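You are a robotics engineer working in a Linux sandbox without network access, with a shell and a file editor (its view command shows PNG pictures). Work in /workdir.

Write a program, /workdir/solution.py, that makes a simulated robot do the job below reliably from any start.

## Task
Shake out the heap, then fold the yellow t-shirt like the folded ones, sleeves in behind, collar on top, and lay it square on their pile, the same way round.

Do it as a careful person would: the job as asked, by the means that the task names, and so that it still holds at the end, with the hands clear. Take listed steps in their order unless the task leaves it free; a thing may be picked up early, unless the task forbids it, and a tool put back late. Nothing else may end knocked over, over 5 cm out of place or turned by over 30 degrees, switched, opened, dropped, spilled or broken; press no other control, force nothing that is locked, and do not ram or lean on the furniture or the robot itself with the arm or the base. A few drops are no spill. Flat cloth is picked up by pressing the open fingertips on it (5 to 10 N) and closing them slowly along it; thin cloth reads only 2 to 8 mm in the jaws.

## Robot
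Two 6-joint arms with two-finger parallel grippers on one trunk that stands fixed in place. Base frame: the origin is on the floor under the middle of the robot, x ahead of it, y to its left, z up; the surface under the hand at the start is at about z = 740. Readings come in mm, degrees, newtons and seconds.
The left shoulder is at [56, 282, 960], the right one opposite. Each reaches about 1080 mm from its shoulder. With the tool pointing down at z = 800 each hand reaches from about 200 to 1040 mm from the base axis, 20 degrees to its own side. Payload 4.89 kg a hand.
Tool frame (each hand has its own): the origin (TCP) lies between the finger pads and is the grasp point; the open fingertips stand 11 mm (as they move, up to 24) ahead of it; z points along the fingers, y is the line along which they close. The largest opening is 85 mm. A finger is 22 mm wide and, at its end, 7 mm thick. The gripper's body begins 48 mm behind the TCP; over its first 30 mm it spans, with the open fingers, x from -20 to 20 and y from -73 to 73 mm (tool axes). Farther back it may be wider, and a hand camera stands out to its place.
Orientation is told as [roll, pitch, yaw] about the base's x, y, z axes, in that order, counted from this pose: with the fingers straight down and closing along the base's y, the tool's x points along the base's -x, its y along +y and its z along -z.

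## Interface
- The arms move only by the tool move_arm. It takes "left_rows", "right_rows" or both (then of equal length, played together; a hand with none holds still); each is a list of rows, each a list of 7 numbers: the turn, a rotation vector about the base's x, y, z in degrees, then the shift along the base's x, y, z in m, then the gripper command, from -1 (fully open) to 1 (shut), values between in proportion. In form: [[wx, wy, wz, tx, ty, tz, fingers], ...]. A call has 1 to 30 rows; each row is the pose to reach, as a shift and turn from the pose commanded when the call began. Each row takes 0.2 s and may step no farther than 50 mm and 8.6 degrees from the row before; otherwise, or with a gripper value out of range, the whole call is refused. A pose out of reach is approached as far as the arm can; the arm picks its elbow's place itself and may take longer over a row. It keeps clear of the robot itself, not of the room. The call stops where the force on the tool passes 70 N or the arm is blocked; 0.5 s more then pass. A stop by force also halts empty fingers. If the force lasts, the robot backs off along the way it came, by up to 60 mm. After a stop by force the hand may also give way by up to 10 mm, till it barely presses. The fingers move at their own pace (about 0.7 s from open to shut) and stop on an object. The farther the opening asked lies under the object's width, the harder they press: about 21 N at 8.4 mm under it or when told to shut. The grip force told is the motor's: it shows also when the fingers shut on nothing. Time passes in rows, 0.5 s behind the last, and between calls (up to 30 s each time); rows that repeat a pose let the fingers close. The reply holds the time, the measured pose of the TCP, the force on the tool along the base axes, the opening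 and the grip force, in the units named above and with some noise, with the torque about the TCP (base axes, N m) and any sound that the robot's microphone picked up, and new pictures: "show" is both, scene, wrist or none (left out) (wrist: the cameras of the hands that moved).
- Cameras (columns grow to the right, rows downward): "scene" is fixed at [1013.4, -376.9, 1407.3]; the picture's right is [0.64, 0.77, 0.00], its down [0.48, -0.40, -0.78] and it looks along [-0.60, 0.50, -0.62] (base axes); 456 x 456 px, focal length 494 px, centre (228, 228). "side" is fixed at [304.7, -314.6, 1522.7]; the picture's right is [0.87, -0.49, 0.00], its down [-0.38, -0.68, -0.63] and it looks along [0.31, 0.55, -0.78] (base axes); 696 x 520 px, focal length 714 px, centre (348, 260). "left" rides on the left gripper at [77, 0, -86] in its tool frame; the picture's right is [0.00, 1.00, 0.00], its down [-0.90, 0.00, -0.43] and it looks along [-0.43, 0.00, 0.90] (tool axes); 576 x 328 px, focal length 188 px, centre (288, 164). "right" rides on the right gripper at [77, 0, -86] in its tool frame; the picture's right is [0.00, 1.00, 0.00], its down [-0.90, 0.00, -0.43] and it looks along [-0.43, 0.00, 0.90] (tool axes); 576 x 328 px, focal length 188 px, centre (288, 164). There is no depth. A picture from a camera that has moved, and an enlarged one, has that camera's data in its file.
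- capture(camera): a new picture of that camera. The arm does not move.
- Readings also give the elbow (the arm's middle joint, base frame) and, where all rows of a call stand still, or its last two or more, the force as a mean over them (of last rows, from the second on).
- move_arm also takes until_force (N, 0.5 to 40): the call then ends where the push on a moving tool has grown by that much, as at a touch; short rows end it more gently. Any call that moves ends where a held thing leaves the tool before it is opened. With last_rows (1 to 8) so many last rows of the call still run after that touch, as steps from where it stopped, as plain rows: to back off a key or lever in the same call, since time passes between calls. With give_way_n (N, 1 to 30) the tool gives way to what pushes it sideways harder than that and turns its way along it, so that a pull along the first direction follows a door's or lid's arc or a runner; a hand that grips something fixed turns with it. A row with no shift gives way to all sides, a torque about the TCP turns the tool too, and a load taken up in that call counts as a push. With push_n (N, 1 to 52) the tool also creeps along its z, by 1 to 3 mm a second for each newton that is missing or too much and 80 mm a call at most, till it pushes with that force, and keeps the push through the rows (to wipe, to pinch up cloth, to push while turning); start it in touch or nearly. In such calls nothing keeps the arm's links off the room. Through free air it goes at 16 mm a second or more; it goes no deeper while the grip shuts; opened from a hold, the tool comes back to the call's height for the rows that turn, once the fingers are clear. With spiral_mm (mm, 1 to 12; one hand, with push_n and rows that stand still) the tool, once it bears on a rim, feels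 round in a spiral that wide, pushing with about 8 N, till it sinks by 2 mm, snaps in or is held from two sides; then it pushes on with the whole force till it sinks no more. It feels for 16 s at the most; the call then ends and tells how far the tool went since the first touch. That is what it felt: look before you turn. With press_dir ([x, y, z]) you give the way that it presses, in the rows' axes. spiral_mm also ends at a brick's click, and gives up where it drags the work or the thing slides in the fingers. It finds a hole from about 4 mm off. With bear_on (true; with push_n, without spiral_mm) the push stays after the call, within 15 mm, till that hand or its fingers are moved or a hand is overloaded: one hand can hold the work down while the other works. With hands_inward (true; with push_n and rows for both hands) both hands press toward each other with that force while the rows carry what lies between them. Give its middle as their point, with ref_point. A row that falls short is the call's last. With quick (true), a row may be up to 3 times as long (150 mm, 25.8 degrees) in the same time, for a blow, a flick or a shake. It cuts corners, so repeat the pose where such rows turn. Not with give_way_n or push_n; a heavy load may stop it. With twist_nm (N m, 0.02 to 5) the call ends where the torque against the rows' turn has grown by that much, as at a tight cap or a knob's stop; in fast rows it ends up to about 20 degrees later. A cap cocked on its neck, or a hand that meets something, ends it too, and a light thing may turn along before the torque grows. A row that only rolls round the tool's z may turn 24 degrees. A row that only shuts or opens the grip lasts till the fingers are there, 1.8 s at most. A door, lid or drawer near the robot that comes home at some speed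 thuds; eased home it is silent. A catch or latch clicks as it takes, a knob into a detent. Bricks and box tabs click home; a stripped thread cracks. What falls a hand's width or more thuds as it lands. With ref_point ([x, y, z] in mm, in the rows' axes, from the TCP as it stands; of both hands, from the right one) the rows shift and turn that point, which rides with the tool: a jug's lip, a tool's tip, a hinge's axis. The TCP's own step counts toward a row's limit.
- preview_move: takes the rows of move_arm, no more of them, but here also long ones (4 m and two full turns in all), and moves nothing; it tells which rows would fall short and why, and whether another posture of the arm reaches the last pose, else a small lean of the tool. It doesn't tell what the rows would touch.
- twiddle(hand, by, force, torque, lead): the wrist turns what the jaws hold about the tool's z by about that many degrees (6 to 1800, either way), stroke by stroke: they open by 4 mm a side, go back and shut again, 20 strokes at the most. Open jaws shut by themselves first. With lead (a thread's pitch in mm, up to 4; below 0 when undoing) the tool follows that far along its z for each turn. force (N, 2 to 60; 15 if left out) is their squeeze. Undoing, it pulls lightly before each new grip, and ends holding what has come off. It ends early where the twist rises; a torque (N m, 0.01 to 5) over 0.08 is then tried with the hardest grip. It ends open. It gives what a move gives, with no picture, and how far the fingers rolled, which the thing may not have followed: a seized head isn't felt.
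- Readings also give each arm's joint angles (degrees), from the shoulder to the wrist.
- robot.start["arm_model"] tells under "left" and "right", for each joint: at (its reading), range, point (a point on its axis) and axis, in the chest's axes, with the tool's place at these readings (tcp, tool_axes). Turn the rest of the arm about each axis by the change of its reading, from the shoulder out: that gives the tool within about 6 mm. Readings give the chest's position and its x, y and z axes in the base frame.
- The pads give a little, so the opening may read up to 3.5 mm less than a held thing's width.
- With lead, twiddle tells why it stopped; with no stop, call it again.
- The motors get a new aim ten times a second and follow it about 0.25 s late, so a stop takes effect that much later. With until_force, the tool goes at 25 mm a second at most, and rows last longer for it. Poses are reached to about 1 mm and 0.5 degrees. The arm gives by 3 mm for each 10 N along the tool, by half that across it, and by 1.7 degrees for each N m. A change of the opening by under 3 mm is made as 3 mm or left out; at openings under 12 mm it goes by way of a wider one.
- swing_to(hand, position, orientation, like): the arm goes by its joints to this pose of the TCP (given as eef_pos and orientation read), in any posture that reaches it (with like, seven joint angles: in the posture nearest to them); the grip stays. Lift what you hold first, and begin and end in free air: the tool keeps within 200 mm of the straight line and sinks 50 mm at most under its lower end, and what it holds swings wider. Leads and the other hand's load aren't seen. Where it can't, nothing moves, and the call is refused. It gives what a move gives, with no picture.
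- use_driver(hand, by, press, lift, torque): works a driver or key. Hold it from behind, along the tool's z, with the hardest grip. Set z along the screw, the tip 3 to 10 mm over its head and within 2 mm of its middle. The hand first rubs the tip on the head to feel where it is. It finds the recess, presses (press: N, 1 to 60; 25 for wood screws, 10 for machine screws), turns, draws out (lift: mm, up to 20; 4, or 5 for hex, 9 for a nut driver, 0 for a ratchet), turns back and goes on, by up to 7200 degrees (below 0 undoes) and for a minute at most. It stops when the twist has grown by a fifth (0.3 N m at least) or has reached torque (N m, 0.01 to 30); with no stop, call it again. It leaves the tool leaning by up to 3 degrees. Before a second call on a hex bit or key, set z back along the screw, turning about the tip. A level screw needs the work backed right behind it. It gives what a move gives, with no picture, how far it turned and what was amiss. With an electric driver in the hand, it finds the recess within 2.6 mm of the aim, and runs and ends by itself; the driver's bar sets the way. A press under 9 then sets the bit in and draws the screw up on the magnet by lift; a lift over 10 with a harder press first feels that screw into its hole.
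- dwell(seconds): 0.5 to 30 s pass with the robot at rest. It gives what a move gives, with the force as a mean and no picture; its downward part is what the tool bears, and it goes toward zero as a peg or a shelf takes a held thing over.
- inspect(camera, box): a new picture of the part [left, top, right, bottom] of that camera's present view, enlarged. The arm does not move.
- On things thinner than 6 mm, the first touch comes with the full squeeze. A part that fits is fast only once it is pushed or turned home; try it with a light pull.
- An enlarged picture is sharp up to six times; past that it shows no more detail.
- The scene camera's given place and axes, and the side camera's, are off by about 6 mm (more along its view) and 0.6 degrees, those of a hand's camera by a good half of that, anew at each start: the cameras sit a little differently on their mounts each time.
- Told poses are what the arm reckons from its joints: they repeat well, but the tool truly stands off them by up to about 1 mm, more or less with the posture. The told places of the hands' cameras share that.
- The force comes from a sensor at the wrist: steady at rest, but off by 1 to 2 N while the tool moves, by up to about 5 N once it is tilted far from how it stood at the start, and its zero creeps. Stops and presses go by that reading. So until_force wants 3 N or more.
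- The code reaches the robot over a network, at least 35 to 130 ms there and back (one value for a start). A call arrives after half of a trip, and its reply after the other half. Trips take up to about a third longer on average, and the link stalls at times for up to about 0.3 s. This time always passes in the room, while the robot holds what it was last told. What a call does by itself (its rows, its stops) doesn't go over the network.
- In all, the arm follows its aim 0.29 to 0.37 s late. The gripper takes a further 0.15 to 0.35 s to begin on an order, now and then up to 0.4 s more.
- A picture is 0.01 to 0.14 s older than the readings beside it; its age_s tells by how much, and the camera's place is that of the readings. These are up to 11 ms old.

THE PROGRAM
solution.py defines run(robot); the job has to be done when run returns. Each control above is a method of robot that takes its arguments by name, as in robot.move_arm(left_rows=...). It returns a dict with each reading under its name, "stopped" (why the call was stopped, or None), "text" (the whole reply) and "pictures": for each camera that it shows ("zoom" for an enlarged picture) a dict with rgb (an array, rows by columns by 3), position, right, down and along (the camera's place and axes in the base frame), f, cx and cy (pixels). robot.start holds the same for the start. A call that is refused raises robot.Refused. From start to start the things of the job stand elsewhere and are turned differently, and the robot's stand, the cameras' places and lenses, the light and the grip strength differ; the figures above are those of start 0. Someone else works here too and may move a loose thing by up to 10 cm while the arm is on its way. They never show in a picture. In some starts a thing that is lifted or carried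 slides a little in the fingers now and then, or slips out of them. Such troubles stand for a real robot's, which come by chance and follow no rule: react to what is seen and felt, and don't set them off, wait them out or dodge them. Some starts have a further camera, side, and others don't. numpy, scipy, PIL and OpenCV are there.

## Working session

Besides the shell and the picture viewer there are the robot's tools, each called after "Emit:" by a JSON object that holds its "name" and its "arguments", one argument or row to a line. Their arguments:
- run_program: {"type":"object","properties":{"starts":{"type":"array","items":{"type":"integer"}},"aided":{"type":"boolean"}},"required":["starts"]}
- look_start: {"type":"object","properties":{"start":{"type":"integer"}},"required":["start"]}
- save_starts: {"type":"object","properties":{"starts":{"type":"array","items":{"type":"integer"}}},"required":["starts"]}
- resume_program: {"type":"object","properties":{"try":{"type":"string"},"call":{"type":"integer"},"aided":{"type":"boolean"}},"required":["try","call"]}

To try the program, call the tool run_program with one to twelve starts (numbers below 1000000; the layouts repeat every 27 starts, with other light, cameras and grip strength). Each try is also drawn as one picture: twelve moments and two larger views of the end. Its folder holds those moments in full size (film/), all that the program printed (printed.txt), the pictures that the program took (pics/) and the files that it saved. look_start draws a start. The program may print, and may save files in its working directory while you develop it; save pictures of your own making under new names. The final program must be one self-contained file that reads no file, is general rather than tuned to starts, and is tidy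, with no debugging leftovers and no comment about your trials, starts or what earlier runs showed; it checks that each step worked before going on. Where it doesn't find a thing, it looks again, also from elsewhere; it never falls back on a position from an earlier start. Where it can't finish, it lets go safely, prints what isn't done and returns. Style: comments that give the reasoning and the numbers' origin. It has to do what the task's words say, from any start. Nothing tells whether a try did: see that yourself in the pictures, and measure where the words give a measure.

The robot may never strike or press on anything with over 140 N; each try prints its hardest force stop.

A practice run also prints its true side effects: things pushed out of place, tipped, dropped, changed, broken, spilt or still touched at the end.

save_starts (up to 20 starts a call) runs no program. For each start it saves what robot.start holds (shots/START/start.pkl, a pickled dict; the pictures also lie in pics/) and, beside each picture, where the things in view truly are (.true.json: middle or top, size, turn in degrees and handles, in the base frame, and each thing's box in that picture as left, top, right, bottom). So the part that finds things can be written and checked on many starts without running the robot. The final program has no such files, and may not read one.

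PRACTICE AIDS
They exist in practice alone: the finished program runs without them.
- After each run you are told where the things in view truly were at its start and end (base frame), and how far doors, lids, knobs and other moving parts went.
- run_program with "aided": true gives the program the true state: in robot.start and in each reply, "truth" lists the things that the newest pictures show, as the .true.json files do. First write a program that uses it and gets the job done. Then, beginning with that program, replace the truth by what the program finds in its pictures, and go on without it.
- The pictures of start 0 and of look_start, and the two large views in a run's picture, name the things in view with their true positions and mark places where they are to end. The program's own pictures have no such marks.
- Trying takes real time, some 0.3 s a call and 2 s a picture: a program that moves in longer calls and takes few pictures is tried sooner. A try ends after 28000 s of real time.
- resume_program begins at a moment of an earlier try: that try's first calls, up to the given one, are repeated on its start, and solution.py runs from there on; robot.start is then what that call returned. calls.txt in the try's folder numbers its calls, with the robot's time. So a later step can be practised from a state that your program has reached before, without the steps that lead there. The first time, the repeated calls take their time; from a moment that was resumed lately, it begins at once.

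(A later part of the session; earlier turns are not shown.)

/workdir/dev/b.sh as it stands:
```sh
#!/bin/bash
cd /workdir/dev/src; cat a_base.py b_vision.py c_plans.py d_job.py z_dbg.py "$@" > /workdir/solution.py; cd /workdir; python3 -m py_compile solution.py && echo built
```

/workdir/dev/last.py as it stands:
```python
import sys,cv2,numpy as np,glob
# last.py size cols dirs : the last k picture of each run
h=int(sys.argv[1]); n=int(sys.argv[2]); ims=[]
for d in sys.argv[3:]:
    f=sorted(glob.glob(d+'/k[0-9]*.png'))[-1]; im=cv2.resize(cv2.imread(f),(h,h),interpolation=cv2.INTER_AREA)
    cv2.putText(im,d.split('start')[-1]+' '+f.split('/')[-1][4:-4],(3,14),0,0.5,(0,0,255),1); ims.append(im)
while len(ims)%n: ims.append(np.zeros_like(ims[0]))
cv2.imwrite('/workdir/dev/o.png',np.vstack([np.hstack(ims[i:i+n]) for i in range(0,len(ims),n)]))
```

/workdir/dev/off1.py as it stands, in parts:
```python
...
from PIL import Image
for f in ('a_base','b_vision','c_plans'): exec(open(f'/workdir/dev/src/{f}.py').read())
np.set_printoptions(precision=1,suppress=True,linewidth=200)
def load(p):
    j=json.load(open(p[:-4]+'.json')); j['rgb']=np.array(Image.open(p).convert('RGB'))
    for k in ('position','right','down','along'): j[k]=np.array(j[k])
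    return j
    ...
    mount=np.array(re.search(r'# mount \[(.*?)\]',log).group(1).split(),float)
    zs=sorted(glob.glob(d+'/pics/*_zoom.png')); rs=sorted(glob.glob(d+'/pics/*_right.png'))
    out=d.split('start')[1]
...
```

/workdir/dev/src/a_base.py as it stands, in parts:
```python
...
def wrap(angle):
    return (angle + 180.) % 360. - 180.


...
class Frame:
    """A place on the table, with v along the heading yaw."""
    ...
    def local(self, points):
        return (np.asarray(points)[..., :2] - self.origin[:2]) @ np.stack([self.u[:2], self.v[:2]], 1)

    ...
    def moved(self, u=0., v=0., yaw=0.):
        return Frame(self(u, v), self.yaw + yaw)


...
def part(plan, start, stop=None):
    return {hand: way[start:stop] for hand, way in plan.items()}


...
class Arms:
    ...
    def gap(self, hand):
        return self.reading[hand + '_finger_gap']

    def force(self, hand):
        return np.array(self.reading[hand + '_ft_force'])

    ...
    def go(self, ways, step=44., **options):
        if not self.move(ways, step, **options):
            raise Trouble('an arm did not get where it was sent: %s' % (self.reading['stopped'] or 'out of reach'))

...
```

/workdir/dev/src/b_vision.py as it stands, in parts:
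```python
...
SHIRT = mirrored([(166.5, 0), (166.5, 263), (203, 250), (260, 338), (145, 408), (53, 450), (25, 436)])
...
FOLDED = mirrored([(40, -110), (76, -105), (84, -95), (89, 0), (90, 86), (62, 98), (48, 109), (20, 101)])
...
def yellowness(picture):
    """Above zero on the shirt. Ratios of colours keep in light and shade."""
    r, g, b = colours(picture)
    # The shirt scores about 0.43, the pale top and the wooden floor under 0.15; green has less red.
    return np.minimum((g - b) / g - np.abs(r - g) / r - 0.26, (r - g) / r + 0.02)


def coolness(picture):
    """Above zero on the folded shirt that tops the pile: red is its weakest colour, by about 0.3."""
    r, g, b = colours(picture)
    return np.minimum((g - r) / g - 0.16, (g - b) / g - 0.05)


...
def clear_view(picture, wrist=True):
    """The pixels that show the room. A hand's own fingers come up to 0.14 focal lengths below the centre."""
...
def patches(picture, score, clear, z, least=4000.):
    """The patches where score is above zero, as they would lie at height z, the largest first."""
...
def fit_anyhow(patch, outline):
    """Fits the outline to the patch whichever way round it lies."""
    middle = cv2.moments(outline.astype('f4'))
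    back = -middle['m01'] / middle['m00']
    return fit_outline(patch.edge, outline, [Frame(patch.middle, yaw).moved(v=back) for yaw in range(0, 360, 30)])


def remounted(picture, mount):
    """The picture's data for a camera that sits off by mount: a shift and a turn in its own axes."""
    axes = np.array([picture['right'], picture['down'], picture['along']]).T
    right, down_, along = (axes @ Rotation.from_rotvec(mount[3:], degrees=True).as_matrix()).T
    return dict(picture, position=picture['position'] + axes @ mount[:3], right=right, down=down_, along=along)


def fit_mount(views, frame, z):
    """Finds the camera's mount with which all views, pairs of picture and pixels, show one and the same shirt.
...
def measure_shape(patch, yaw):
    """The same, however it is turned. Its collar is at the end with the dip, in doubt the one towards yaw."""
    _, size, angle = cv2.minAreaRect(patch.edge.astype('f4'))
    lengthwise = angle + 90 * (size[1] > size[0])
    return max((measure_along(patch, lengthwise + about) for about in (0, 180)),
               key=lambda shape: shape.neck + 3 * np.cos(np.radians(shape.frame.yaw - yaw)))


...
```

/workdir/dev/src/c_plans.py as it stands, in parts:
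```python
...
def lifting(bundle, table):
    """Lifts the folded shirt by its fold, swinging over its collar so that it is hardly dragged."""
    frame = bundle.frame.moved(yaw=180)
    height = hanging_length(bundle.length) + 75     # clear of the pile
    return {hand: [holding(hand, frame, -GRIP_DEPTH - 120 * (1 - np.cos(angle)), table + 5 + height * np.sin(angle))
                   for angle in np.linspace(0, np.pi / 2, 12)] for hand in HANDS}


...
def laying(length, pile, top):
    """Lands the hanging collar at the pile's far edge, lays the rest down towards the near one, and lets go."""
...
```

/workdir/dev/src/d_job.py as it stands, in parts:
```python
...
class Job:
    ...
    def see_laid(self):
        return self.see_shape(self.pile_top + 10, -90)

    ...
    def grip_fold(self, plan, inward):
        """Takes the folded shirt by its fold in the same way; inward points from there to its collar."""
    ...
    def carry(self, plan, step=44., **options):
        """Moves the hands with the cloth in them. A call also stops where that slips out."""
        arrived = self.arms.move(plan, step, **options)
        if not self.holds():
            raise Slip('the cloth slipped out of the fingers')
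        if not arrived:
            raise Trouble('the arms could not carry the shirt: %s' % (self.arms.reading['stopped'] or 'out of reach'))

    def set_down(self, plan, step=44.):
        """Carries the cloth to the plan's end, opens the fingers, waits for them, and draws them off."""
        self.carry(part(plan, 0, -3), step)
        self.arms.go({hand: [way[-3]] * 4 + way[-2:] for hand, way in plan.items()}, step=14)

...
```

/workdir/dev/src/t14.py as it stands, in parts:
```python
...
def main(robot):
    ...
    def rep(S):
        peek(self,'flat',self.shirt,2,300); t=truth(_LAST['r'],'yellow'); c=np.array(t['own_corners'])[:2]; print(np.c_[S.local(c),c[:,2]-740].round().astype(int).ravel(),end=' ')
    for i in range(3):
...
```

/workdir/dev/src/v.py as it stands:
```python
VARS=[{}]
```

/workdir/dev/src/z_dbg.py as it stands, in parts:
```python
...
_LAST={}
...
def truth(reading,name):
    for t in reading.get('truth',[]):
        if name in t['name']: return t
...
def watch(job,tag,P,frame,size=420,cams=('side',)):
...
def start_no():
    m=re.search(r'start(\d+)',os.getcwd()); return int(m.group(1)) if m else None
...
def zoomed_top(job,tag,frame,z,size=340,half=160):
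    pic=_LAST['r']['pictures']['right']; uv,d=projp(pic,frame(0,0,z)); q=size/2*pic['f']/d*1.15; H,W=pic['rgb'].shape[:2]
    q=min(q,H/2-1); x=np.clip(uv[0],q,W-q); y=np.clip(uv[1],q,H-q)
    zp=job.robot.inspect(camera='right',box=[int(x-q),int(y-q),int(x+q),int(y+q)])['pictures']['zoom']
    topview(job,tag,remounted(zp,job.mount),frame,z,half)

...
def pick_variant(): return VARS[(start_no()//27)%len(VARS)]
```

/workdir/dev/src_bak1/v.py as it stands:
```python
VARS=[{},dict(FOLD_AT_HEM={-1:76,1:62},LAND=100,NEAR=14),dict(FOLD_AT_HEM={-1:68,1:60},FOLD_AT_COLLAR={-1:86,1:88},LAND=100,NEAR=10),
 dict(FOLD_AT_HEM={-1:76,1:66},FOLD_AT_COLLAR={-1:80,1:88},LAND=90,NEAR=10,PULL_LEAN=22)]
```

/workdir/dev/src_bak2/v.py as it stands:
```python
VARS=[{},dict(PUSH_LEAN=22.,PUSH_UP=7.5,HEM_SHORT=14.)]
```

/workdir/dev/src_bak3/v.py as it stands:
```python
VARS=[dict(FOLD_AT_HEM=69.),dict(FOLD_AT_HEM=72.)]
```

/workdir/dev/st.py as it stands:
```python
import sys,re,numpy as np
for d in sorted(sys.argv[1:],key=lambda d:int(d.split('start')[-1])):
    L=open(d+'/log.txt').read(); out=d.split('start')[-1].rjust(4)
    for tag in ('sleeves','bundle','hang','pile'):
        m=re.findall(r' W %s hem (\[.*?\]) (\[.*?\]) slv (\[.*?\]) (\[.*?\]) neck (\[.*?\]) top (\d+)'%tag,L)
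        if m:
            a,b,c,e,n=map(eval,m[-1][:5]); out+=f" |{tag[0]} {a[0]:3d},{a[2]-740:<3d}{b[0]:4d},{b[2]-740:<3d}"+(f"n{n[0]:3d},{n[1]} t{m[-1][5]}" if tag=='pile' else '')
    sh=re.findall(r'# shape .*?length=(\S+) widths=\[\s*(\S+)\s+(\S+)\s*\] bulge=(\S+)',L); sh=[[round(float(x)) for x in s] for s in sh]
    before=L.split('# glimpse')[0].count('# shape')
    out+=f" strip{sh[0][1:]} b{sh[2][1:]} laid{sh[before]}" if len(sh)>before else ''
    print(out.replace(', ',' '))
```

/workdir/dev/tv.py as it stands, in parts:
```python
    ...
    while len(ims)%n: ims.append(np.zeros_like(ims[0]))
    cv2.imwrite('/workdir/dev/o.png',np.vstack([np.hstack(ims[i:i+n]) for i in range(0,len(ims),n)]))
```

```bash
cd /workdir; sed -n 1,76p dev/src/t3.py | cut -c1-200; sed -n 1,121p dev/src/t4.py | cut -c1-190
```

```text
import os,re
def start_no():
    m=re.search(r'start(\d+)',os.getcwd()); return int(m.group(1)) if m else None
VARS=[dict(m='B1',short=10,depth=42,hem=82,push=8,tilt=0),
      dict(m='B1',short=10,depth=42,hem=74,push=8,tilt=0),
      dict(m='B1',short=10,depth=42,hem=74,push=6,tilt=10),
      dict(m='B1',short=24,depth=55,hem=78,push=8,tilt=0),
      dict(m='B2',short=10,depth=36,hem=82,push=8,tilt=0,apart=60),
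      dict(m='B2',short=10,depth=36,hem=82,push=7,tilt=10,apart=60),
      dict(m='B2',short=0,depth=30,hem=82,push=8,tilt=0,apart=55),
      dict(m='B2',short=10,depth=46,hem=80,push=8,tilt=0,apart=45),
      ]
def pinch2(self,grips,gap,push):
    def poses(gaps, lift=0.):
        return {hand: [Pose(pose.tip + outward * now / 2 + lift * UP, pose.axes, now) for now in gaps]
                for hand, (pose, outward) in grips.items()}
    self.arms.travel({hand: way[0] for hand, way in poses([gap], 50).items()}, self.table + 70)
    self.arms.go(poses([gap], 6), step=20)
    self.arms.go(poses([gap] * 4 + list(np.linspace(gap, 0, 9)[1:]) + [0, 0], 6), push_n=push, press_dir=[0, 0, -1])
    return all(self.arms.gap(hand) > 1.8 for hand in grips)
def run(robot):
    try: run_(robot)
    except Exception as e:
        import traceback; log(traceback.format_exc()); print('EXC',repr(e)[:100])
def run_(robot):
    global FOLD_AT_HEM,HEM_SHORT
    n=start_no(); log('cwd',os.getcwd())
    V=VARS[(n//27-1)%len(VARS)] if n is not None else VARS[int(abs(robot.start['pictures']['scene']['position'][0])*10)%len(VARS)]
    log('# V',V); FOLD_AT_HEM=V['hem']; HEM_SHORT=V['short']
    self=Job(robot); self.pile_top=780.
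    shirt = self.see_open_shirt().frame
    self.calibrate(shirt)
    pile = self.see_pile(None, 0.)
    shirt = self.see_open_shirt(shirt).frame
    shirt = self.fold_side(shirt, -1, 65)
    shirt = self.fold_side(shirt, 1)
    strip = self.see_shape(shirt(0, 225), shirt.yaw, 380, 6, shirt.yaw + 90)
    peek(self, 'strip', shirt(0, 225, 750), 300)
    frame = self.fold_hem(strip)
    bundle = self.see_shape(frame(0, 335), frame.yaw, 340, 10, frame.yaw)
    peek(self, 'bundle', frame(0, 335, 750), 300)
    middle = bundle.frame(0, 105)
    if V['m']=='B2':
        goal = middle - 50 * bundle.frame.v + 20 * bundle.frame.u
        self.slide(middle, goal, bundle.frame.yaw, -180, self.table + 15, 4)
        bundle = self.see_shape(goal, bundle.frame.yaw - 175, 340, 10, bundle.frame.yaw - 90)
        us={'left':-V['apart'],'right':V['apart']}
    else:
        goal = middle - 90 * bundle.frame.v + 40 * bundle.frame.u
        self.slide(middle, goal, bundle.frame.yaw, 0, self.table + 15, 4)
        bundle = self.see_shape(goal, bundle.frame.yaw, 340, 10, bundle.frame.yaw + 90)
        us={'right':0.}
    edge=Frame(bundle.frame(0,bundle.length),bundle.frame.yaw+180); d=V['depth']; T=V['tilt']
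    out=turn(edge.u,T)@(-edge.v)
    if out[2]>0: T=-T; out=turn(edge.u,T)@(-edge.v)
    def tilted(p): return p._replace(axes=turn(edge.u,T)@p.axes)
    ok=pinch2(self,{h:(tilted(self.hold(h,edge,u,d,self.table+10)),out) for h,u in us.items()},d+22,V['push'])
    log('# pinched',ok); watch(self,'pinched',edge(0,60,760),edge,320,cams=('scene',))
    R=bundle.length-d-8
    self.arms.go({h:[self.hold(h,edge,u,d+(R-25)*(1-np.cos(a)),self.table+6+(R+75)*np.sin(a)) for a in np.linspace(0,np.pi/2,12)[1:]] for h,u in us.items()})
    watch(self,'up',edge(0,R,900),edge,cams=('scene',))
    top=self.pile_top; end=110-d
    if V['m']=='B1':
        a=edge(0,d+R-25); b=pile(0,-100); y0=edge.yaw-90; y0=wrap(y0); y1=wrap(pile.yaw-90)
        self.arms.go({'right':[Pose(a+p*(b-a)+(self.table+R+81)*UP,down(y0+p*(y1-y0)),0) for p in np.linspace(0,1,24)[1:]]})
    else:
        self.arms.go({h:[self.hold(h,pile,u,-100,self.table+R+81,56)] for h,u in us.items()},step=30)
    self.arms.go({h:[self.hold(h,pile,u,-100,top+R+20,56)]*3 for h,u in us.items()},step=15)
    watch(self,'hang',pile(0,-100,880),pile,cams=('scene',))
    way=[(end-(end+104)*(1-np.sin(a)),12+(R-2)*np.cos(a)) for a in np.linspace(0,np.pi/2,16)]
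    self.arms.go({h:[self.hold(h,pile,u,v,top+z,56) for v,z in way] for h,u in us.items()},step=22)
    watch(self,'laid',pile(0,0,800),pile,cams=('scene',))
    self.release({h: 30 * pile.v + 3 * UP for h in us}, 24)
    laid = self.see_shape(pile.origin, pile.yaw, 380, self.pile_top + 10 - self.table, pile.yaw - 90)
    peek(self, 'pile', pile(0, 0, 790), 300)
    tell(_LAST['r'],'end',pile); log('# laid rel',rel(pile,laid.frame))
import os,re
def start_no():
    m=re.search(r'start(\d+)',os.getcwd()); return int(m.group(1)) if m else None
VARS=[dict(m='E2',short=10,hem=82,over=48,th=35,apart=58),
      dict(m='E2',short=10,hem=82,over=48,th=50,apart=58),
      dict(m='E2',short=10,hem=80,over=60,th=45,apart=52),
      dict(m='E1',short=10,hem=80,over=60,th=50),
      dict(m='E1',short=10,hem=68,over=60,th=70),
      dict(m='L2',short=10,hem=82,depth=58,gap=60,push=9,apart=55),
      dict(m='L1',short=10,hem=74,depth=62,gap=66,push=9),
      dict(m='D2',short=10,hem=82),
      dict(m='D1',short=10,hem=82),
      dict(m='A1',short=14,hem=74),
      dict(m='A2',short=14,hem=68),
      ]
def pinch2(self,grips,gap,push):
    def poses(gaps, lift=0.):
        return {hand: [Pose(pose.tip + outward * now / 2 + lift * UP, pose.axes, now) for now in gaps]
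                for hand, (pose, outward) in grips.items()}
    self.arms.travel({hand: way[0] for hand, way in poses([gap], 50).items()}, self.table + 70)
    self.arms.go(poses([gap], 6), step=20)
    self.arms.go(poses([gap] * 4 + list(np.linspace(gap, 0, 9)[1:]) + [0, 0], 6), push_n=push, press_dir=[0, 0, -1])
    return all(self.arms.gap(hand) > 1.8 for hand in grips)
def grip(hand,frame,u,v,z,th=0.,lean=35.,gap=0.):
    axes=down(frame.yaw-90)
    if hand=='left': axes=turn(frame.v,-lean)@axes
    return Pose(frame(u,v,z),turn(frame.u,th)@axes,gap)
def run(robot):
    try: run_(robot)
    except Exception as e:
        import traceback; log(traceback.format_exc()); print('EXC',repr(e)[:100])
def run_(robot):
    global FOLD_AT_HEM,HEM_SHORT
    n=start_no(); V=VARS[(n//27-1)%len(VARS)]; M=V['m']
    log('# V',V); FOLD_AT_HEM=V['hem']; HEM_SHORT=V['short']
    self=Job(robot); top=self.pile_top=780.; arms=self.arms; T=self.table
    shirt = self.see_open_shirt().frame
    self.calibrate(shirt)
    pile = self.see_pile(None, 0.)
    shirt = self.see_open_shirt(shirt).frame
    edge=front_edge(self.look(shirt(140,-30),shirt.yaw-90,330),shirt.moved(u=140,v=-40),T); note('edge',edge,rel(shirt,edge))
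    shirt = self.fold_side(shirt, -1, 65)
    shirt = self.fold_side(shirt, 1)
    strip = self.see_shape(shirt(0, 225), shirt.yaw, 380, 6, shirt.yaw + 90)
    us={'right':0.} if M[1]=='1' else {'left':-V.get('apart',60),'right':V.get('apart',60)}
    self.slide(strip.frame(0,250),strip.frame(0,205),strip.frame.yaw,0,T+10,4)
    strip = self.see_shape(strip.frame(0,180), shirt.yaw, 380, 6, shirt.yaw + 90)
    if M[0]=='D':
        f=strip.frame; axes={'left':down(f.yaw-90),'right':down(f.yaw+90)}; ac={'left':-60.,'right':60.}
        s0=strip.length-36; e0=36-V['short']+20
        log('# pinched',self.pinch({h:(Pose(f(ac[h],s0,T+3),axes[h],0),f.v) for h in HANDS},44))
        mid,half=(s0+e0)/2,(s0-e0)/2
        arms.go({h:[Pose(f(ac[h],mid+half*np.cos(np.pi*p),T+3+0.65*half*np.sin(np.pi*p)+22*p),axes[h],0) for p in np.linspace(0,1,23)[1:]] for h in HANDS})
        self.release({h:-30*f.v+2*UP for h in HANDS},24)
        bundle=self.see_shape(f(0,110),f.yaw+180,340,10,f.yaw); peek(self,'bundle',f(0,110,750),300)
        goal=pile(-20,215)
        p0=bundle.frame(0,85)
        self.slide(p0,pile(-260,215),f.yaw,-180,T+15,4)
        bundle=self.see_shape(pile(-260,240),pile.yaw,340,10,f.yaw-90)
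        self.slide(bundle.frame(0,85),pile(-260,240),pile.yaw-90,wrap(pile.yaw-bundle.frame.yaw),T+15,4) if 0 else None
        self.slide(bundle.frame(0,80),pile(-30,222),pile.yaw-90,wrap(pile.yaw-bundle.frame.yaw),T+15,4)
        bundle=self.see_shape(pile(-30,250),pile.yaw,340,10,f.yaw-45); peek(self,'ready',pile(0,250,750),400)
        f=bundle.frame
        log('# pinched',pinch2(self,{h:(self.hold(h,f,u,28,T+12),-f.v) for h,u in us.items()},44,8))
        arms.go({h:[self.hold(h,f,u,22,T+40),self.hold(h,pile,u,135,T+85,50),self.hold(h,pile,u,0,top+40,50)] for h,u in us.items()},step=15)
        watch(self,'up',pile(0,100,800),pile,cams=('scene',))
        arms.go({h:[self.hold(h,pile,u,-84,top+18,50)] for h,u in us.items()},step=15)
        watch(self,'laid',pile(0,0,800),pile,cams=('scene',))
        self.release({h:-30*pile.v+3*UP for h in us},24)
    else:
        frame = self.fold_hem(strip)
        bundle = self.see_shape(frame(0, 335), frame.yaw, 340, 10, frame.yaw)
        peek(self, 'bundle', frame(0, 335, 750), 300)
        goal = edge(0,150) if M[0]=='E' else bundle.frame(20,55)
        self.slide(bundle.frame(0,105), goal, bundle.frame.yaw, -180, T + 15, 4)
        bundle = self.see_shape(goal, bundle.frame.yaw - 175, 340, 10, bundle.frame.yaw - 90)
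        L=bundle.length
        if M[0]=='A':
            f=bundle.frame.moved(yaw=180)
            log('# pinched',pinch2(self,{h:(self.hold(h,f,u,-28,T+12),f.v) for h,u in us.items()},55,8))
            arms.go({h:[self.hold(h,f,u,-28-152*(1-np.cos(a)),T+6+250*np.sin(a)) for a in np.linspace(0,np.pi/2,12)[1:]] for h,u in us.items()})
            watch(self,'up',f(0,-180,900),f,cams=('scene',))
            way=[(125,235,10),(120,205,20),(50,150,30),(-40,70,45),(-92,12,58)]
            arms.go({h:[self.hold(h,pile,u,v,top+z,56,t) for v,z,t in way] for h,u in us.items()},step=25)
            watch(self,'laid',pile(0,0,800),pile,cams=('scene',))
            self.release({h:-45*pile.v+5*UP for h in us},24)
        else:
            if M[0]=='E':
                o=V['over']; th=V['th']
                self.slide(bundle.frame(0,105),edge(0,L-o-105),edge.yaw-90,wrap(edge.yaw+180-bundle.frame.yaw),T+15,4)
                bundle=self.see_shape(edge(0,60),edge.yaw+180,340,10,edge.yaw-90); peek(self,'ready',edge(0,60,750),300)
                log('# at edge',rel(edge,bundle.frame),bundle.length)
                f=Frame(edge(edge.local(bundle.frame(0,L-30))[0],0),edge.yaw); v0=-14.
                G=70.; c,sn=np.cos(np.radians(th)),np.sin(np.radians(th)); v0=-10.
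                def gp(h,u,g,back=0.,up=0.):
                    # the upper finger stays just above the cloth at the edge
                    return grip(h,f,u,v0-g/2*c-back,T+8+g/G*10-g/2*sn+up,th,gap=g)
                arms.travel({h:gp(h,u,G,45,80) for h,u in us.items()},T+90)
                arms.go({h:[gp(h,u,G,45),gp(h,u,G)] for h,u in us.items()},step=20)
                watch(self,'open',f(0,-20,745),f,260,cams=('scene','right'))
                arms.go({h:[gp(h,u,g) for g in (60,50,40,30,20,10,0,0,0,0)] for h,u in us.items()})
                watch(self,'pinched',f(0,-20,745),f,260,cams=('scene',))
                d=o+v0
            else:
                f=Frame(bundle.frame(0,L),bundle.frame.yaw+180); d=v0=V['depth']; th=0
                log('# pinched',pinch2(self,{h:(self.hold(h,f,u,d,T+14,35),0*UP) for h,u in us.items()},V['gap'],V['push']))
                watch(self,'pinched',f(0,60,760),f,320,cams=('scene',))
            R=L-d-8
            arms.go({h:[grip(h,f,u,v0+(R-25)*(1-np.cos(a)),T+6+(R+70)*np.sin(a),th*(1-a/np.pi*2)) for a in np.linspace(0,np.pi/2,14)[1:]] for h,u in us.items()})
            watch(self,'up',f(0,R,900),f,cams=('scene',))
            end=110-d
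            arms.go({h:[grip(h,pile,u,-100,T+R+76,0,50)] for h,u in us.items()},step=30)
            arms.go({h:[grip(h,pile,u,-100,top+R+20,0,50)]*3 for h,u in us.items()},step=15)
            watch(self,'hang',pile(0,-100,880),pile,cams=('right',))
            way=[(end-(end+104)*(1-np.sin(a)),14+(R-4)*np.cos(a),0) for a in np.linspace(0,np.pi/2,16)]
            arms.go({h:[grip(h,pile,u,v,top+z,t,50) for v,z,t in way] for h,u in us.items()},step=22)
            watch(self,'laid',pile(0,0,800),pile,cams=('scene',))
            self.release({h: 35 * pile.v + 6 * UP for h in us}, 24)
    laid = self.see_shape(pile.origin, pile.yaw, 380, self.pile_top + 10 - self.table, pile.yaw - 90)
    peek(self, 'pile', pile(0, 0, 790), 300)
    tell(_LAST['r'],'end',pile); log('# laid rel',rel(pile,laid.frame))
```

```bash
cd /workdir; cat > dev/mk.py <<'E'
# mk.py runs... : state for resuming just before the grip on the fold -> dev/src/st.py
import sys,glob,re,os
sys.path.insert(0,'/workdir/dev')
from off1 import *
S={}
for d in sys.argv[1:]:
    fs=sorted(glob.glob(d+'/pics/*_right.png'))[1:]
    caps=[int(l.split()[0]) for l in open(d+'/calls.txt') if 'capture' in l]
    assert len(caps)==len(fs),(len(caps),len(fs))
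    pics=[load(f) for f in fs]
    # mount: the first three pictures after the touch
    moves=[l.split() for l in open(d+'/calls.txt')]
    k=next(i for i in range(1,len(caps)) if caps[i]-caps[i-1]>=4 and caps[i+1]-caps[i]<=3 and caps[i+2]-caps[i+1]<=3)
    pa=patches(pics[k],yellowness(pics[k]),clear_view(pics[k]),742)[0]; fr=fit_anyhow(pa,SHIRT).frame
    mount,err=fit_mount([(p,patches(p,yellowness(p),clear_view(p),742)[0].pixels) for p in pics[k:k+3]],fr,742)
    hang=max(i for i,p in enumerate(pics) if i>1 and caps[i]-caps[i-1]==6 and caps[i-1]-caps[i-2]==2)
    pile=None
    for p in pics[:hang-1]:
        p=remounted(p,mount)
        for pa in patches(p,coolness(p),clear_view(p),774):
            if pa.whole and 25e3<pa.area<5e4:
                f=fit_anyhow(pa,FOLDED)
                if f.share>0.8: pile=f.frame
    n=int(d.split('start')[-1])
    S[n]=dict(mount=mount.round(2).tolist(),pile=[round(float(x),1) for x in (*pile.origin[:2],pile.yaw)],call=caps[hang-2],hang=fs[hang])
    print(d,round(err,2),S[n]['call'],S[n]['pile'])
open('/workdir/dev/src/st.py','a').write(f'STATE.update({S!r})\n')
ims=[cv2.putText(cv2.imread(s['hang'])[:230,90:490].copy(),str(n),(3,14),0,0.5,(0,0,255),1) for n,s in S.items()]
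while len(ims)%4: ims.append(ims[0]*0)
cv2.imwrite('/workdir/dev/o.png',np.vstack([np.hstack(ims[i:i+4]) for i in range(0,len(ims),4)]))
E
echo 'STATE={}' > dev/src/st.py; python3 dev/mk.py runs/043_start*
```

```text
runs/043_start2700 0.96 78 [689.2, -331.3, 59.7]
runs/043_start2701 1.01 80 [732.3, -299.8, 61.3]
runs/043_start2702 0.99 80 [685.0, -313.4, 63.3]
runs/043_start2703 0.95 78 [756.1, -334.2, 51.9]
runs/043_start2704 0.96 78 [718.9, -358.2, 51.5]
runs/043_start2705 1.19 78 [811.8, -297.0, 49.5]
runs/043_start2706 1.13 82 [791.2, -293.7, 56.7]
runs/043_start2707 0.9 73 [777.3, -337.8, 46.4]
runs/043_start2708 0.93 78 [812.3, -304.6, 45.8]
runs/043_start2709 0.86 78 [760.0, -370.3, 44.1]
runs/043_start2710 1.1 78 [724.6, -304.6, 60.9]
runs/043_start2711 0.97 73 [795.9, -354.1, 48.5]
```

View /workdir/dev/o.png

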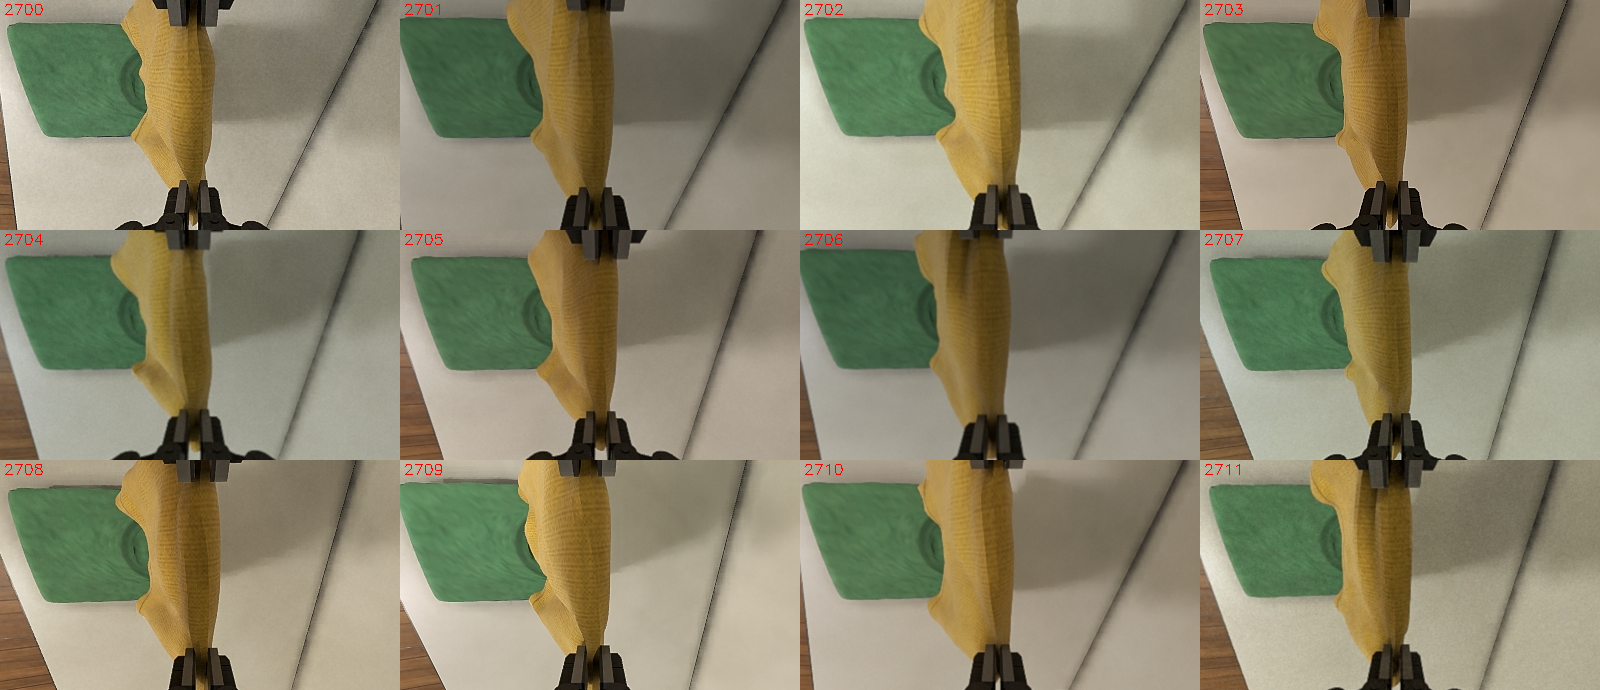

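```bash
cd /workdir; cat > dev/src/t15.py <<'E'
def resumed(robot):
    n=start_no(); S=STATE[n]
    job=Job(robot); job.mount=np.array(S['mount']); job.table=740.; job.pile_top=781.
    job.pile=job.home=Frame(S['pile'][:2],S['pile'][2])
    pic=remounted(robot.start['pictures']['right'],job.mount)
    pa=patches(pic,yellowness(pic),clear_view(pic),750)[0]; job.last_seen=pa.edge,750.
    bundle=measure_shape(pa,job.pile.yaw+180); job.shirt=bundle.frame.moved(v=bundle.length/2)
    return job,bundle
def trace(job,tag,frame,pics=False):
    if pics: watch(job,tag,frame(0,40,860),frame,400,cams=('side',)); return
    r=job.robot.capture(camera='right'); t=truth(r,'yellow')
    if t:
        c=np.array(t['own_corners']+[t['neck']]); c=np.c_[frame.local(c),c[:,2]-781].round().astype(int)
        print(f"{tag:6s} {r['time_s']:.1f}",'hem',*c[:2].tolist(),'slv',*c[2:4].tolist(),'neck',c[4].tolist())
def result(job):
    job.shirt=job.pile
    laid=job.see_laid(); zoomed_top(job,'pile',job.pile,791.)
    t=truth(_LAST['r'],'yellow'); c=job.pile.local(np.array(t['own_corners']+[t['neck']])).round().astype(int)
    print('RES L %.0f w %s b %.0f'%(laid.length,laid.widths.round(),laid.bulge),'hem',*c[:2].tolist(),'slv',*c[2:4].tolist(),'neck',c[4].tolist())
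def main(robot):
    job,bundle=resumed(robot); a=job.arms
    plan=lifting(bundle,job.table)
    job.grip_fold(plan,bundle.frame.v); print('gaps',a.gap('left'),a.gap('right'))
    job.carry(part(plan,1))
    plan=laying(bundle.length,job.pile,job.pile_top)
    job.carry(part(plan,0,1),step=30)
    trace(job,'hang',job.pile); trace(job,'hang',job.pile,True)
    for i in range(1,5):
        job.carry(part(plan,i,i+1),step=22); trace(job,f'lay{i}',job.pile); trace(job,f'lay{i}',job.pile,True)
    a.go({hand: [way[-3]] * 4 + way[-2:] for hand, way in plan.items()}, step=14)
    result(job)
E
dev/b.sh st.py t15.py
```

```text
built
```

Emit:
{"name": "resume_program", "arguments": {
  "try": "runs/043_start2710",
  "call": 78,
  "aided": true
}}

```text
start 2710: the program ran to its end; ended at 187 s after 8 calls; force stops 0; side effects: kid pile was pushed out of place; kid tee is still touched; picture: runs/044_start2710/film.png
truly, at the start (base frame, mm): yellow t-shirt middle [611.0, 7.0, 742.0], its own corners (two of the hem, then the upper outer ends) [[583.0, -277.0, 742.0], [333.0, -57.0, 742.0], [497.0, 260.0, 743.0], [876.0, -73.0, 743.0]], the middle of its top edge [745.0, 160.0, 742.0], 100% lying open; folded green t-shirt middle [831.0, -405.0, 771.0], turned -33.0 degrees; folded blue t-shirt middle [840.0, -395.0, 750.0], turned -35.0 degrees
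truly, at the end (base frame, mm): yellow t-shirt middle [775.0, -210.0, 947.0], its own corners (two of the hem, then the upper outer ends) [[717.0, -180.0, 864.0], [821.0, -244.0, 857.0], [757.0, -180.0, 883.0], [808.0, -234.0, 894.0]], the middle of its top edge [778.0, -179.0, 822.0], 10% lying open; folded green t-shirt middle [725.0, -304.0, 771.0], turned -30.0 degrees; folded blue t-shirt middle [734.0, -298.0, 750.0], turned -31.0 degrees
gaps 8.0 5.6
EXC KeyError('time_s')
```

```bash
cd /workdir; sed -i "s/{r\['time_s'\]:.1f}/{job.arms.reading['time_s']:.1f}/" dev/src/t15.py; dev/b.sh st.py t15.py
```

```text
built
```

Emit:
{"name": "resume_program", "arguments": {
  "try": "runs/043_start2710",
  "call": 78,
  "aided": true
}}

```text
start 2710: the program ran to its end; ended at 205 s after 30 calls; force stops 0; side effects: kid pile was pushed out of place; picture: runs/045_start2710/film.png
truly, at the start (base frame, mm): yellow t-shirt middle [611.0, 7.0, 742.0], its own corners (two of the hem, then the upper outer ends) [[583.0, -277.0, 742.0], [333.0, -57.0, 742.0], [497.0, 260.0, 743.0], [876.0, -73.0, 743.0]], the middle of its top edge [745.0, 160.0, 742.0], 100% lying open; folded green t-shirt middle [831.0, -405.0, 771.0], turned -33.0 degrees; folded blue t-shirt middle [840.0, -395.0, 750.0], turned -35.0 degrees
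truly, at the end (base frame, mm): yellow t-shirt middle [727.0, -305.0, 794.0], its own corners (two of the hem, then the upper outer ends) [[691.0, -215.0, 791.0], [844.0, -299.0, 784.0], [781.0, -226.0, 783.0], [775.0, -277.0, 784.0]], the middle of its top edge [757.0, -183.0, 768.0], 33% lying open; folded green t-shirt middle [725.0, -304.0, 771.0], turned -30.0 degrees; folded blue t-shirt middle [734.0, -298.0, 750.0], turned -31.0 degrees
gaps 8.0 2.4
hang   187.5 hem [-66, 101, 82] [94, 92, 77] slv [14, 108, 62] [35, 96, 109] neck [-30, 127, 37]
lay1   189.4 hem [-68, 96, 27] [93, 85, 20] slv [12, 102, 6] [34, 90, 53] neck [-32, 122, -18]
lay2   192.3 hem [-67, 79, 4] [97, 77, 0] slv [13, 101, 2] [28, 51, 4] neck [-23, 131, -38]
lay3   194.7 hem [-70, 76, 8] [100, 69, -4] slv [13, 101, 2] [29, 51, 2] neck [-25, 129, -36]
lay4   196.7 hem [-73, 60, 10] [102, 62, 5] slv [11, 96, 3] [31, 48, 3] neck [-30, 122, -11]
RES L 242 w [180. 233.] b 3 hem [-73, 62] [102, 63] slv [11, 96] [31, 49] neck [-31, 122]
```

```bash
cd /workdir; python3 - <<'E'
import glob,re
for d in sorted(glob.glob('runs/029_*')+glob.glob('runs/033_*')+glob.glob('runs/035_*')+glob.glob('runs/037_*')+glob.glob('runs/042_*')):
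    L=open(d+'/log.txt').read().split('\n')
    try:
        i=max(k for k,l in enumerate(L) if l.startswith('# glimpse'))
    except ValueError: continue
    mv=[l for l in L[:i] if l.startswith('  [')][-4:]
    g=[re.findall(r' g ([\d.]+)/',l) for l in mv[1:]]
    F=[re.findall(r'F \[(.*?)\]',l) for l in mv[:2]]
    Fz=[[x.split()[-1] for x in f] for f in F]
    w=[l for l in L if 'W pile' in l]
    w=re.findall(r'\[(-?\d+), -?\d+, \d+\]',w[0]) if w else ''
    sh=[l for l in L[i:] if l.startswith('# shape')]
    print(d[5:],*g[0],'|',*g[2],'Fz',*Fz[0],'u',*w,re.search(r'widths=(\[.*?\])',sh[0]).group(1) if sh else '')
E
```

```text
035_start0 7.9 8.3 | 6.8 7.6 Fz 3.9 5.6 u -37 34 -46 40 3 [170.9 195.3]
035_start1 8.5 8.5 | 7.8 7.8 Fz 5.5 5.1 u -58 39 -44 30 6 [175.9 202.9]
035_start12 8.0 8.3 | 6.7 7.7 Fz 5.2 5.3 u -42 51 -37 41 1 [179.2 201.8]
035_start14 8.0 6.7 | 6.4 6.4 Fz 4. 5.1 u -63 39 -38 38 6 [176.8 196.4]
035_start15 5.1 8.4 | 4.9 7.6 Fz 6. 4.5 u -54 39 -48 44 -6 [173.7 193.8]
035_start18 7.2 6.7 | 6.1 6.4 Fz 8.8 5.7 u -37 40 -48 41 1 [178.4 190.2]
035_start22 7.8 6.7 | 7.0 3.0 Fz 2. 4.7 u -39 115 -37 25 -14 [169.4 237.8]
035_start25 4.4 6.0 | 4.1 5.6 Fz 4.4 5.3 u -56 67 -46 36 -4 [174.8 217.4]
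035_start3 7.9 8.9 | 6.7 7.7 Fz 8.7 5.5 u -52 33 -50 43 -1 [174.4 202.3]
035_start5 6.0 8.4 | 5.6 7.6 Fz 6.9 5.4 u -58 37 -35 41 -1 [173.6 213.7]
035_start6 7.1 8.4 | 6.8 7.8 Fz 3.1 5.6 u -39 48 -54 37 5 [170.7 200.3]
035_start8 6.0 6.8 | 5.6 6.0 Fz 6.3 6.6 u -28 51 -39 45 -2 [174.5 200.8]
037_start13 7.2 6.5 | 6.5 5.9 Fz 6.1 7. u -71 15 -49 43 2 [169.9 193.4]
037_start2 6.9 7.6 | 5.9 6.9 Fz 4.6 5.4 u -33 41 -35 38 1 [170.5 201.7]
037_start20 8.4 6.4 | 4.3 6.1 Fz 6.3 5.1 u -37 56 -42 41 -2 [179.5 194.9]
037_start22 8.9 5.9 | 7.8 5.5 Fz 3.2 4.8 u -36 20 -42 44 12 [164.9 194.3]
037_start34 6.0 7.6 | 2.1 6.9 Fz 4.8 4.3 u -61 20 -54 37 10 [162.5 190.5]
037_start37 7.1 7.1 | 3.6 6.9 Fz 7.4 4.6 u -49 2 -47 27 12 [168.5 194.4]
037_start38 2.4 7.2 | 1.9 4.3 Fz 5.8 4.6 u -103 20 -48 -12 22 [160.3 223.7]
037_start4 7.6 7.6 | 4.2 6.8 Fz 5.9 5.2 u -38 25 -69 37 0 [164.5 191.2]
037_start43 3.3 8.1 | 3.3 7.8 Fz 3.8 6.3 u -37 8 -53 52 7 [168.3 187.7]
037_start49 7.6 6.8 | 3.6 6.0 Fz 3.8 5.6 u -53 21 -51 40 1 [165.3 198.5]
037_start52 6.5 7.6 | 2.9 6.8 Fz 4.4 4.7 u -45 26 -40 30 15 [160.7 200.6]
037_start9 7.5 7.5 | 6.3 6.9 Fz 8. 5.7 u -35 22 -48 40 -2 [177.7 193.5]
042_start11 7.6 7.6 | 6.8 6.8 Fz 6.7 6. u -40 10 -23 38 1 [162.1 195.8]
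042_start13 6.8 8.8 | 4.3 7.6 Fz 7.4 5.4 u -57 30 -48 43 -14 [166.6 194.6]
042_start17 8.8 8.5 | 6.8 7.5 Fz 9.1 4.7 u -46 32 -46 38 0 [173.5 202.1]
042_start23 8.0 7.7 | 7.3 3.5 Fz 3.7 5.7 u -50 57 -2 43 -9 [163.8 221.5]
042_start33 6.7 5.8 | 6.4 5.1 Fz 5.2 5.3 u -32 22 -28 41 -8 [178.6 199.6]
042_start4 3.4 8.0 | 3.4 6.8 Fz 6.4 5.2 u -44 24 -45 40 -3 [165.5 197.9]
042_start46 7.0 7.4 | 6.2 6.2 Fz 4.4 5.3 u -49 45 -44 32 -1 [177.  204.4]
042_start48 6.6 7.4 | 6.2 4.7 Fz 4.9 6.4 u -30 39 -43 37 10 [173.8 196.7]
042_start49 7.6 7.6 | 7.2 6.8 Fz 1.9 5.2 u -44 36 -47 43 5 [179.5 188.9]
042_start51 7.7 7.7 | 7.2 6.7 Fz 7.5 5.2 u -38 39 -42 43 9 [180.1 189.8]
042_start53 8.4 7.3 | 4.8 4.5 Fz 5.4 6.2 u -43 36 -61 31 4 [171.3 189.8]
042_start7 8.5 6.8 | 7.2 6.5 Fz 1.6 4.9 u -47 23 -29 32 2 [174.4 201.2]
```

```bash
cd /workdir; python3 - <<'E'
p='dev/src/t15.py'
s=open(p).read()
s=s[:s.index('def main')]+'''def main(robot):
    job,bundle=resumed(robot); a=job.arms
    plan=lifting(bundle,job.table)
    job.grip_fold(plan,bundle.frame.v); g=[(a.gap('left'),a.gap('right'))]; F=a.force('left')[2],a.force('right')[2]
    job.carry(part(plan,1)); g.append((a.gap('left'),a.gap('right')))
    plan=laying(bundle.length,job.pile,job.pile_top)
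    job.carry(part(plan,0,1),step=30); g.append((a.gap('left'),a.gap('right')))
    print(pick_variant(),'gaps',*g,'Fz',*F)
    trace(job,'hang',job.pile)
    job.set_down(plan,step=22)
    result(job)
'''
open(p,'w').write(s)
E
cat > dev/rv.sh <<'E'
#!/bin/bash
echo "VARS=[dict($1)]" > /workdir/dev/src/v.py; /workdir/dev/b.sh st.py ${2:-t15.py} v.py
E
chmod +x dev/rv.sh; dev/rv.sh GRIP_DEPTH=40.
```

```text
built
```

Emit:
{"name": "resume_program", "arguments": {
  "try": "runs/043_start2710",
  "call": 78,
  "aided": true
}}

```text
start 2710: the program ran to its end; ended at 201 s after 13 calls; force stops 0; side effects: kid pile was pushed out of place; picture: runs/046_start2710/film.png
truly, at the start (base frame, mm): yellow t-shirt middle [611.0, 7.0, 742.0], its own corners (two of the hem, then the upper outer ends) [[583.0, -277.0, 742.0], [333.0, -57.0, 742.0], [497.0, 260.0, 743.0], [876.0, -73.0, 743.0]], the middle of its top edge [745.0, 160.0, 742.0], 100% lying open; folded green t-shirt middle [831.0, -405.0, 771.0], turned -33.0 degrees; folded blue t-shirt middle [840.0, -395.0, 750.0], turned -35.0 degrees
truly, at the end (base frame, mm): yellow t-shirt middle [720.0, -312.0, 796.0], its own corners (two of the hem, then the upper outer ends) [[722.0, -237.0, 789.0], [809.0, -285.0, 786.0], [702.0, -238.0, 806.0], [777.0, -290.0, 787.0]], the middle of its top edge [785.0, -201.0, 773.0], 30% lying open; folded green t-shirt middle [725.0, -304.0, 771.0], turned -30.0 degrees; folded blue t-shirt middle [734.0, -298.0, 750.0], turned -31.0 degrees
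{'GRIP_DEPTH': 40.0} gaps (5.6, 6.5) (4.8, 6.0) (4.8, 6.0) Fz 4.0 5.6
hang   187.5 hem [-34, 88, 83] [56, 99, 75] slv [-50, 126, 117] [41, 97, 109] neck [-6, 127, 34]
RES L 243 w [174. 197.] b 2 hem [-35, 58] [64, 58] slv [-52, 47] [39, 38] neck [2, 120]
```

```bash
cd /workdir; dev/rv.sh GRIP_DEPTH=48.
```

```text
built
```

Emit:
{"name": "resume_program", "arguments": {
  "try": "runs/043_start2710",
  "call": 78,
  "aided": true
}}

```text
start 2710: the program ran to its end; ended at 200 s after 13 calls; force stops 0; side effects: kid pile was pushed out of place; picture: runs/047_start2710/film.png
truly, at the start (base frame, mm): yellow t-shirt middle [611.0, 7.0, 742.0], its own corners (two of the hem, then the upper outer ends) [[583.0, -277.0, 742.0], [333.0, -57.0, 742.0], [497.0, 260.0, 743.0], [876.0, -73.0, 743.0]], the middle of its top edge [745.0, 160.0, 742.0], 100% lying open; folded green t-shirt middle [831.0, -405.0, 771.0], turned -33.0 degrees; folded blue t-shirt middle [840.0, -395.0, 750.0], turned -35.0 degrees
truly, at the end (base frame, mm): yellow t-shirt middle [714.0, -330.0, 795.0], its own corners (two of the hem, then the upper outer ends) [[738.0, -265.0, 785.0], [792.0, -282.0, 786.0], [696.0, -255.0, 803.0], [776.0, -327.0, 798.0]], the middle of its top edge [773.0, -231.0, 788.0], 26% lying open; folded green t-shirt middle [725.0, -305.0, 771.0], turned -30.0 degrees; folded blue t-shirt middle [734.0, -298.0, 750.0], turned -31.0 degrees
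{'GRIP_DEPTH': 48.0} gaps (8.3, 8.3) (8.0, 8.0) (8.0, 7.7) Fz 4.1 7.7
hang   186.7 hem [-7, 89, 88] [31, 91, 79] slv [-48, 111, 126] [52, 101, 136] neck [2, 112, 41]
RES L 235 w [169. 185.] b 5 hem [-8, 41] [48, 53] slv [-49, 29] [56, 5] neck [6, 88]
```

```bash
cd /workdir; python3 dev/last.py 400 3 runs/045_start2710 runs/046_start2710 runs/047_start2710; tail -8 runs/047_start2710/log.txt | cut -c1-260
```

```text
  [  15r 177.8s] n=5 ok=True  | l tip [609.3 201.1 755.6] miss 2.7 F [-0.4  2.   4. ] g 74.5/1.2 sf -475 | r tip [704.6 161.3 748.1] miss 3.3 F [-0.7 -0.2  5.1] g 74.5/1.2 sf -44
  [  37r 180.7s] n=11 ok=True  | l tip [595.9 168.3 755.7] miss 3.2 F [1.1 3.3 4.1] g 8.3/24.9 sf -478 | r tip [690.3 128.3 750. ] miss 5.2 F [0.1 2.5 7.7] g 8.3/27.5 sf -49
  [  61r 183.7s] n=11 ok=True  | l tip [ 548.7   56.2 1035.6] miss 0.8 F [-0.4  1.9 -1.8] g 8.0/23.4 sf -419 | r tip [ 642.7   16.6 1027.2] miss 0.3 F [-0.5 -0.1 -0.3] g 8.0/25.7 sf -68
  [  80r 186.7s] n=11 ok=True  | l tip [ 731.7 -193.9 1033.8] miss 0.4 F [-0.7  1.7 -1.2] g 8.0/23.2 sf -121 | r tip [ 822.3 -241.7 1026.4] miss 0.5 F [-0.6  0.9 -0.8] g 7.7/25.2 sf -103
  [ 116r 191.1s] n=17 ok=True  | l tip [ 644.7 -351.4  802.8] miss 2.8 F [0.9 4.9 5.2] g 8.3/24.5 sf -50 | r tip [ 735.8 -398.8  795. ] miss 2.2 F [0.9 3.9 4.9] g 8.0/25.4 sf -103
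  [ 141r 194.4s] n=13 ok=True  | l tip [ 610.6 -412.5  857.5] miss 0.3 F [-1.3  1.6 -1.7] g 26.0/0.1 sf -14 | r tip [ 702.4 -459.1  850. ] miss 1.0 F [ 0.5  0.9 -1.7] g 26.0/0.0 sf -286
  [ 147r 199.2s] n=20 ok=True  | l tip [429.9 330.  948.9] miss 1.1 F [ 0.2 -0.6 -0.2] g 85.2/0.1 sf -14 | r tip [ 735.8 -310.6 1022.6] miss 0.6 F [-1.  -0.4 -0.3] g 85.2/0.1 sf -151
# shape (frame=F(662.5,-420.0,60.4) length=234.57 widths=[169.  185.3] bulge=5.07 neck=8.25)
```

View /workdir/dev/o.png

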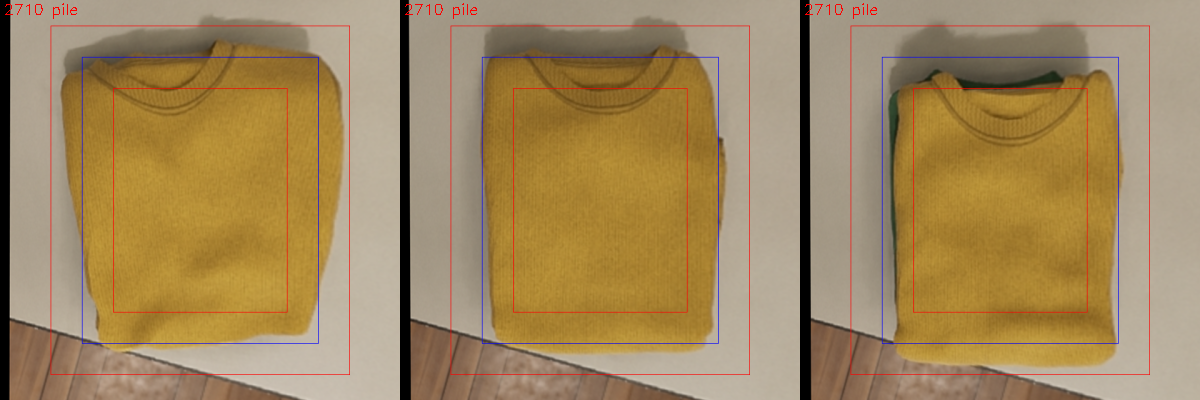

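```bash
cd /workdir; python3 - <<'E'
p='dev/src/t15.py'
s=open(p).read()
s=s.replace("""    print('RES L %.0f w %s b %.0f'%(laid.length,laid.widths.round(),laid.bulge),""","""    e=job.pile.local(job.last_seen[0])
    print('RES L %.0f w %s b %.0f u %.0f %.0f v %.0f/%.0f %.0f yaw %.0f'%(laid.length,laid.widths.round(),laid.bulge,e[:,0].min(),e[:,0].max(),e[:,1].min(),job.pile.local(laid.frame.origin)[1],e[:,1].max(),wrap(laid.frame.yaw-job.pile.yaw)),""")
s=s.replace("print(pick_variant(),'gaps'","print('L0 %.0f gaps'%bundle.length")
open(p,'w').write(s)
E
dev/rv.sh GRIP_DEPTH=46.
```

```text
built
```

Emit:
{"name": "resume_program", "arguments": {
  "try": "runs/043_start2710",
  "call": 78,
  "aided": true
}}

```text
start 2710: the program ran to its end; ended at 199 s after 13 calls; force stops 0; side effects: kid pile was pushed out of place; picture: runs/048_start2710/film.png
truly, at the start (base frame, mm): yellow t-shirt middle [611.0, 7.0, 742.0], its own corners (two of the hem, then the upper outer ends) [[583.0, -277.0, 742.0], [333.0, -57.0, 742.0], [497.0, 260.0, 743.0], [876.0, -73.0, 743.0]], the middle of its top edge [745.0, 160.0, 742.0], 100% lying open; folded green t-shirt middle [831.0, -405.0, 771.0], turned -33.0 degrees; folded blue t-shirt middle [840.0, -395.0, 750.0], turned -35.0 degrees
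truly, at the end (base frame, mm): yellow t-shirt middle [722.0, -313.0, 798.0], its own corners (two of the hem, then the upper outer ends) [[727.0, -248.0, 793.0], [807.0, -276.0, 786.0], [735.0, -233.0, 801.0], [778.0, -297.0, 797.0]], the middle of its top edge [772.0, -217.0, 785.0], 28% lying open; folded green t-shirt middle [725.0, -304.0, 771.0], turned -30.0 degrees; folded blue t-shirt middle [734.0, -298.0, 750.0], turned -31.0 degrees
L0 235 gaps (6.0, 6.5) (5.6, 6.5) (5.3, 6.0) Fz 4.0 5.3
hang   186.7 hem [-23, 92, 82] [38, 91, 75] slv [-48, 119, 116] [49, 100, 129] neck [-6, 118, 33]
RES L 242 w [170. 192.] b 3 u -91 98 v -121/-119 123 yaw -1 hem [-25, 51] [58, 65] slv [-26, 68] [43, 33] neck [-1, 100]
```

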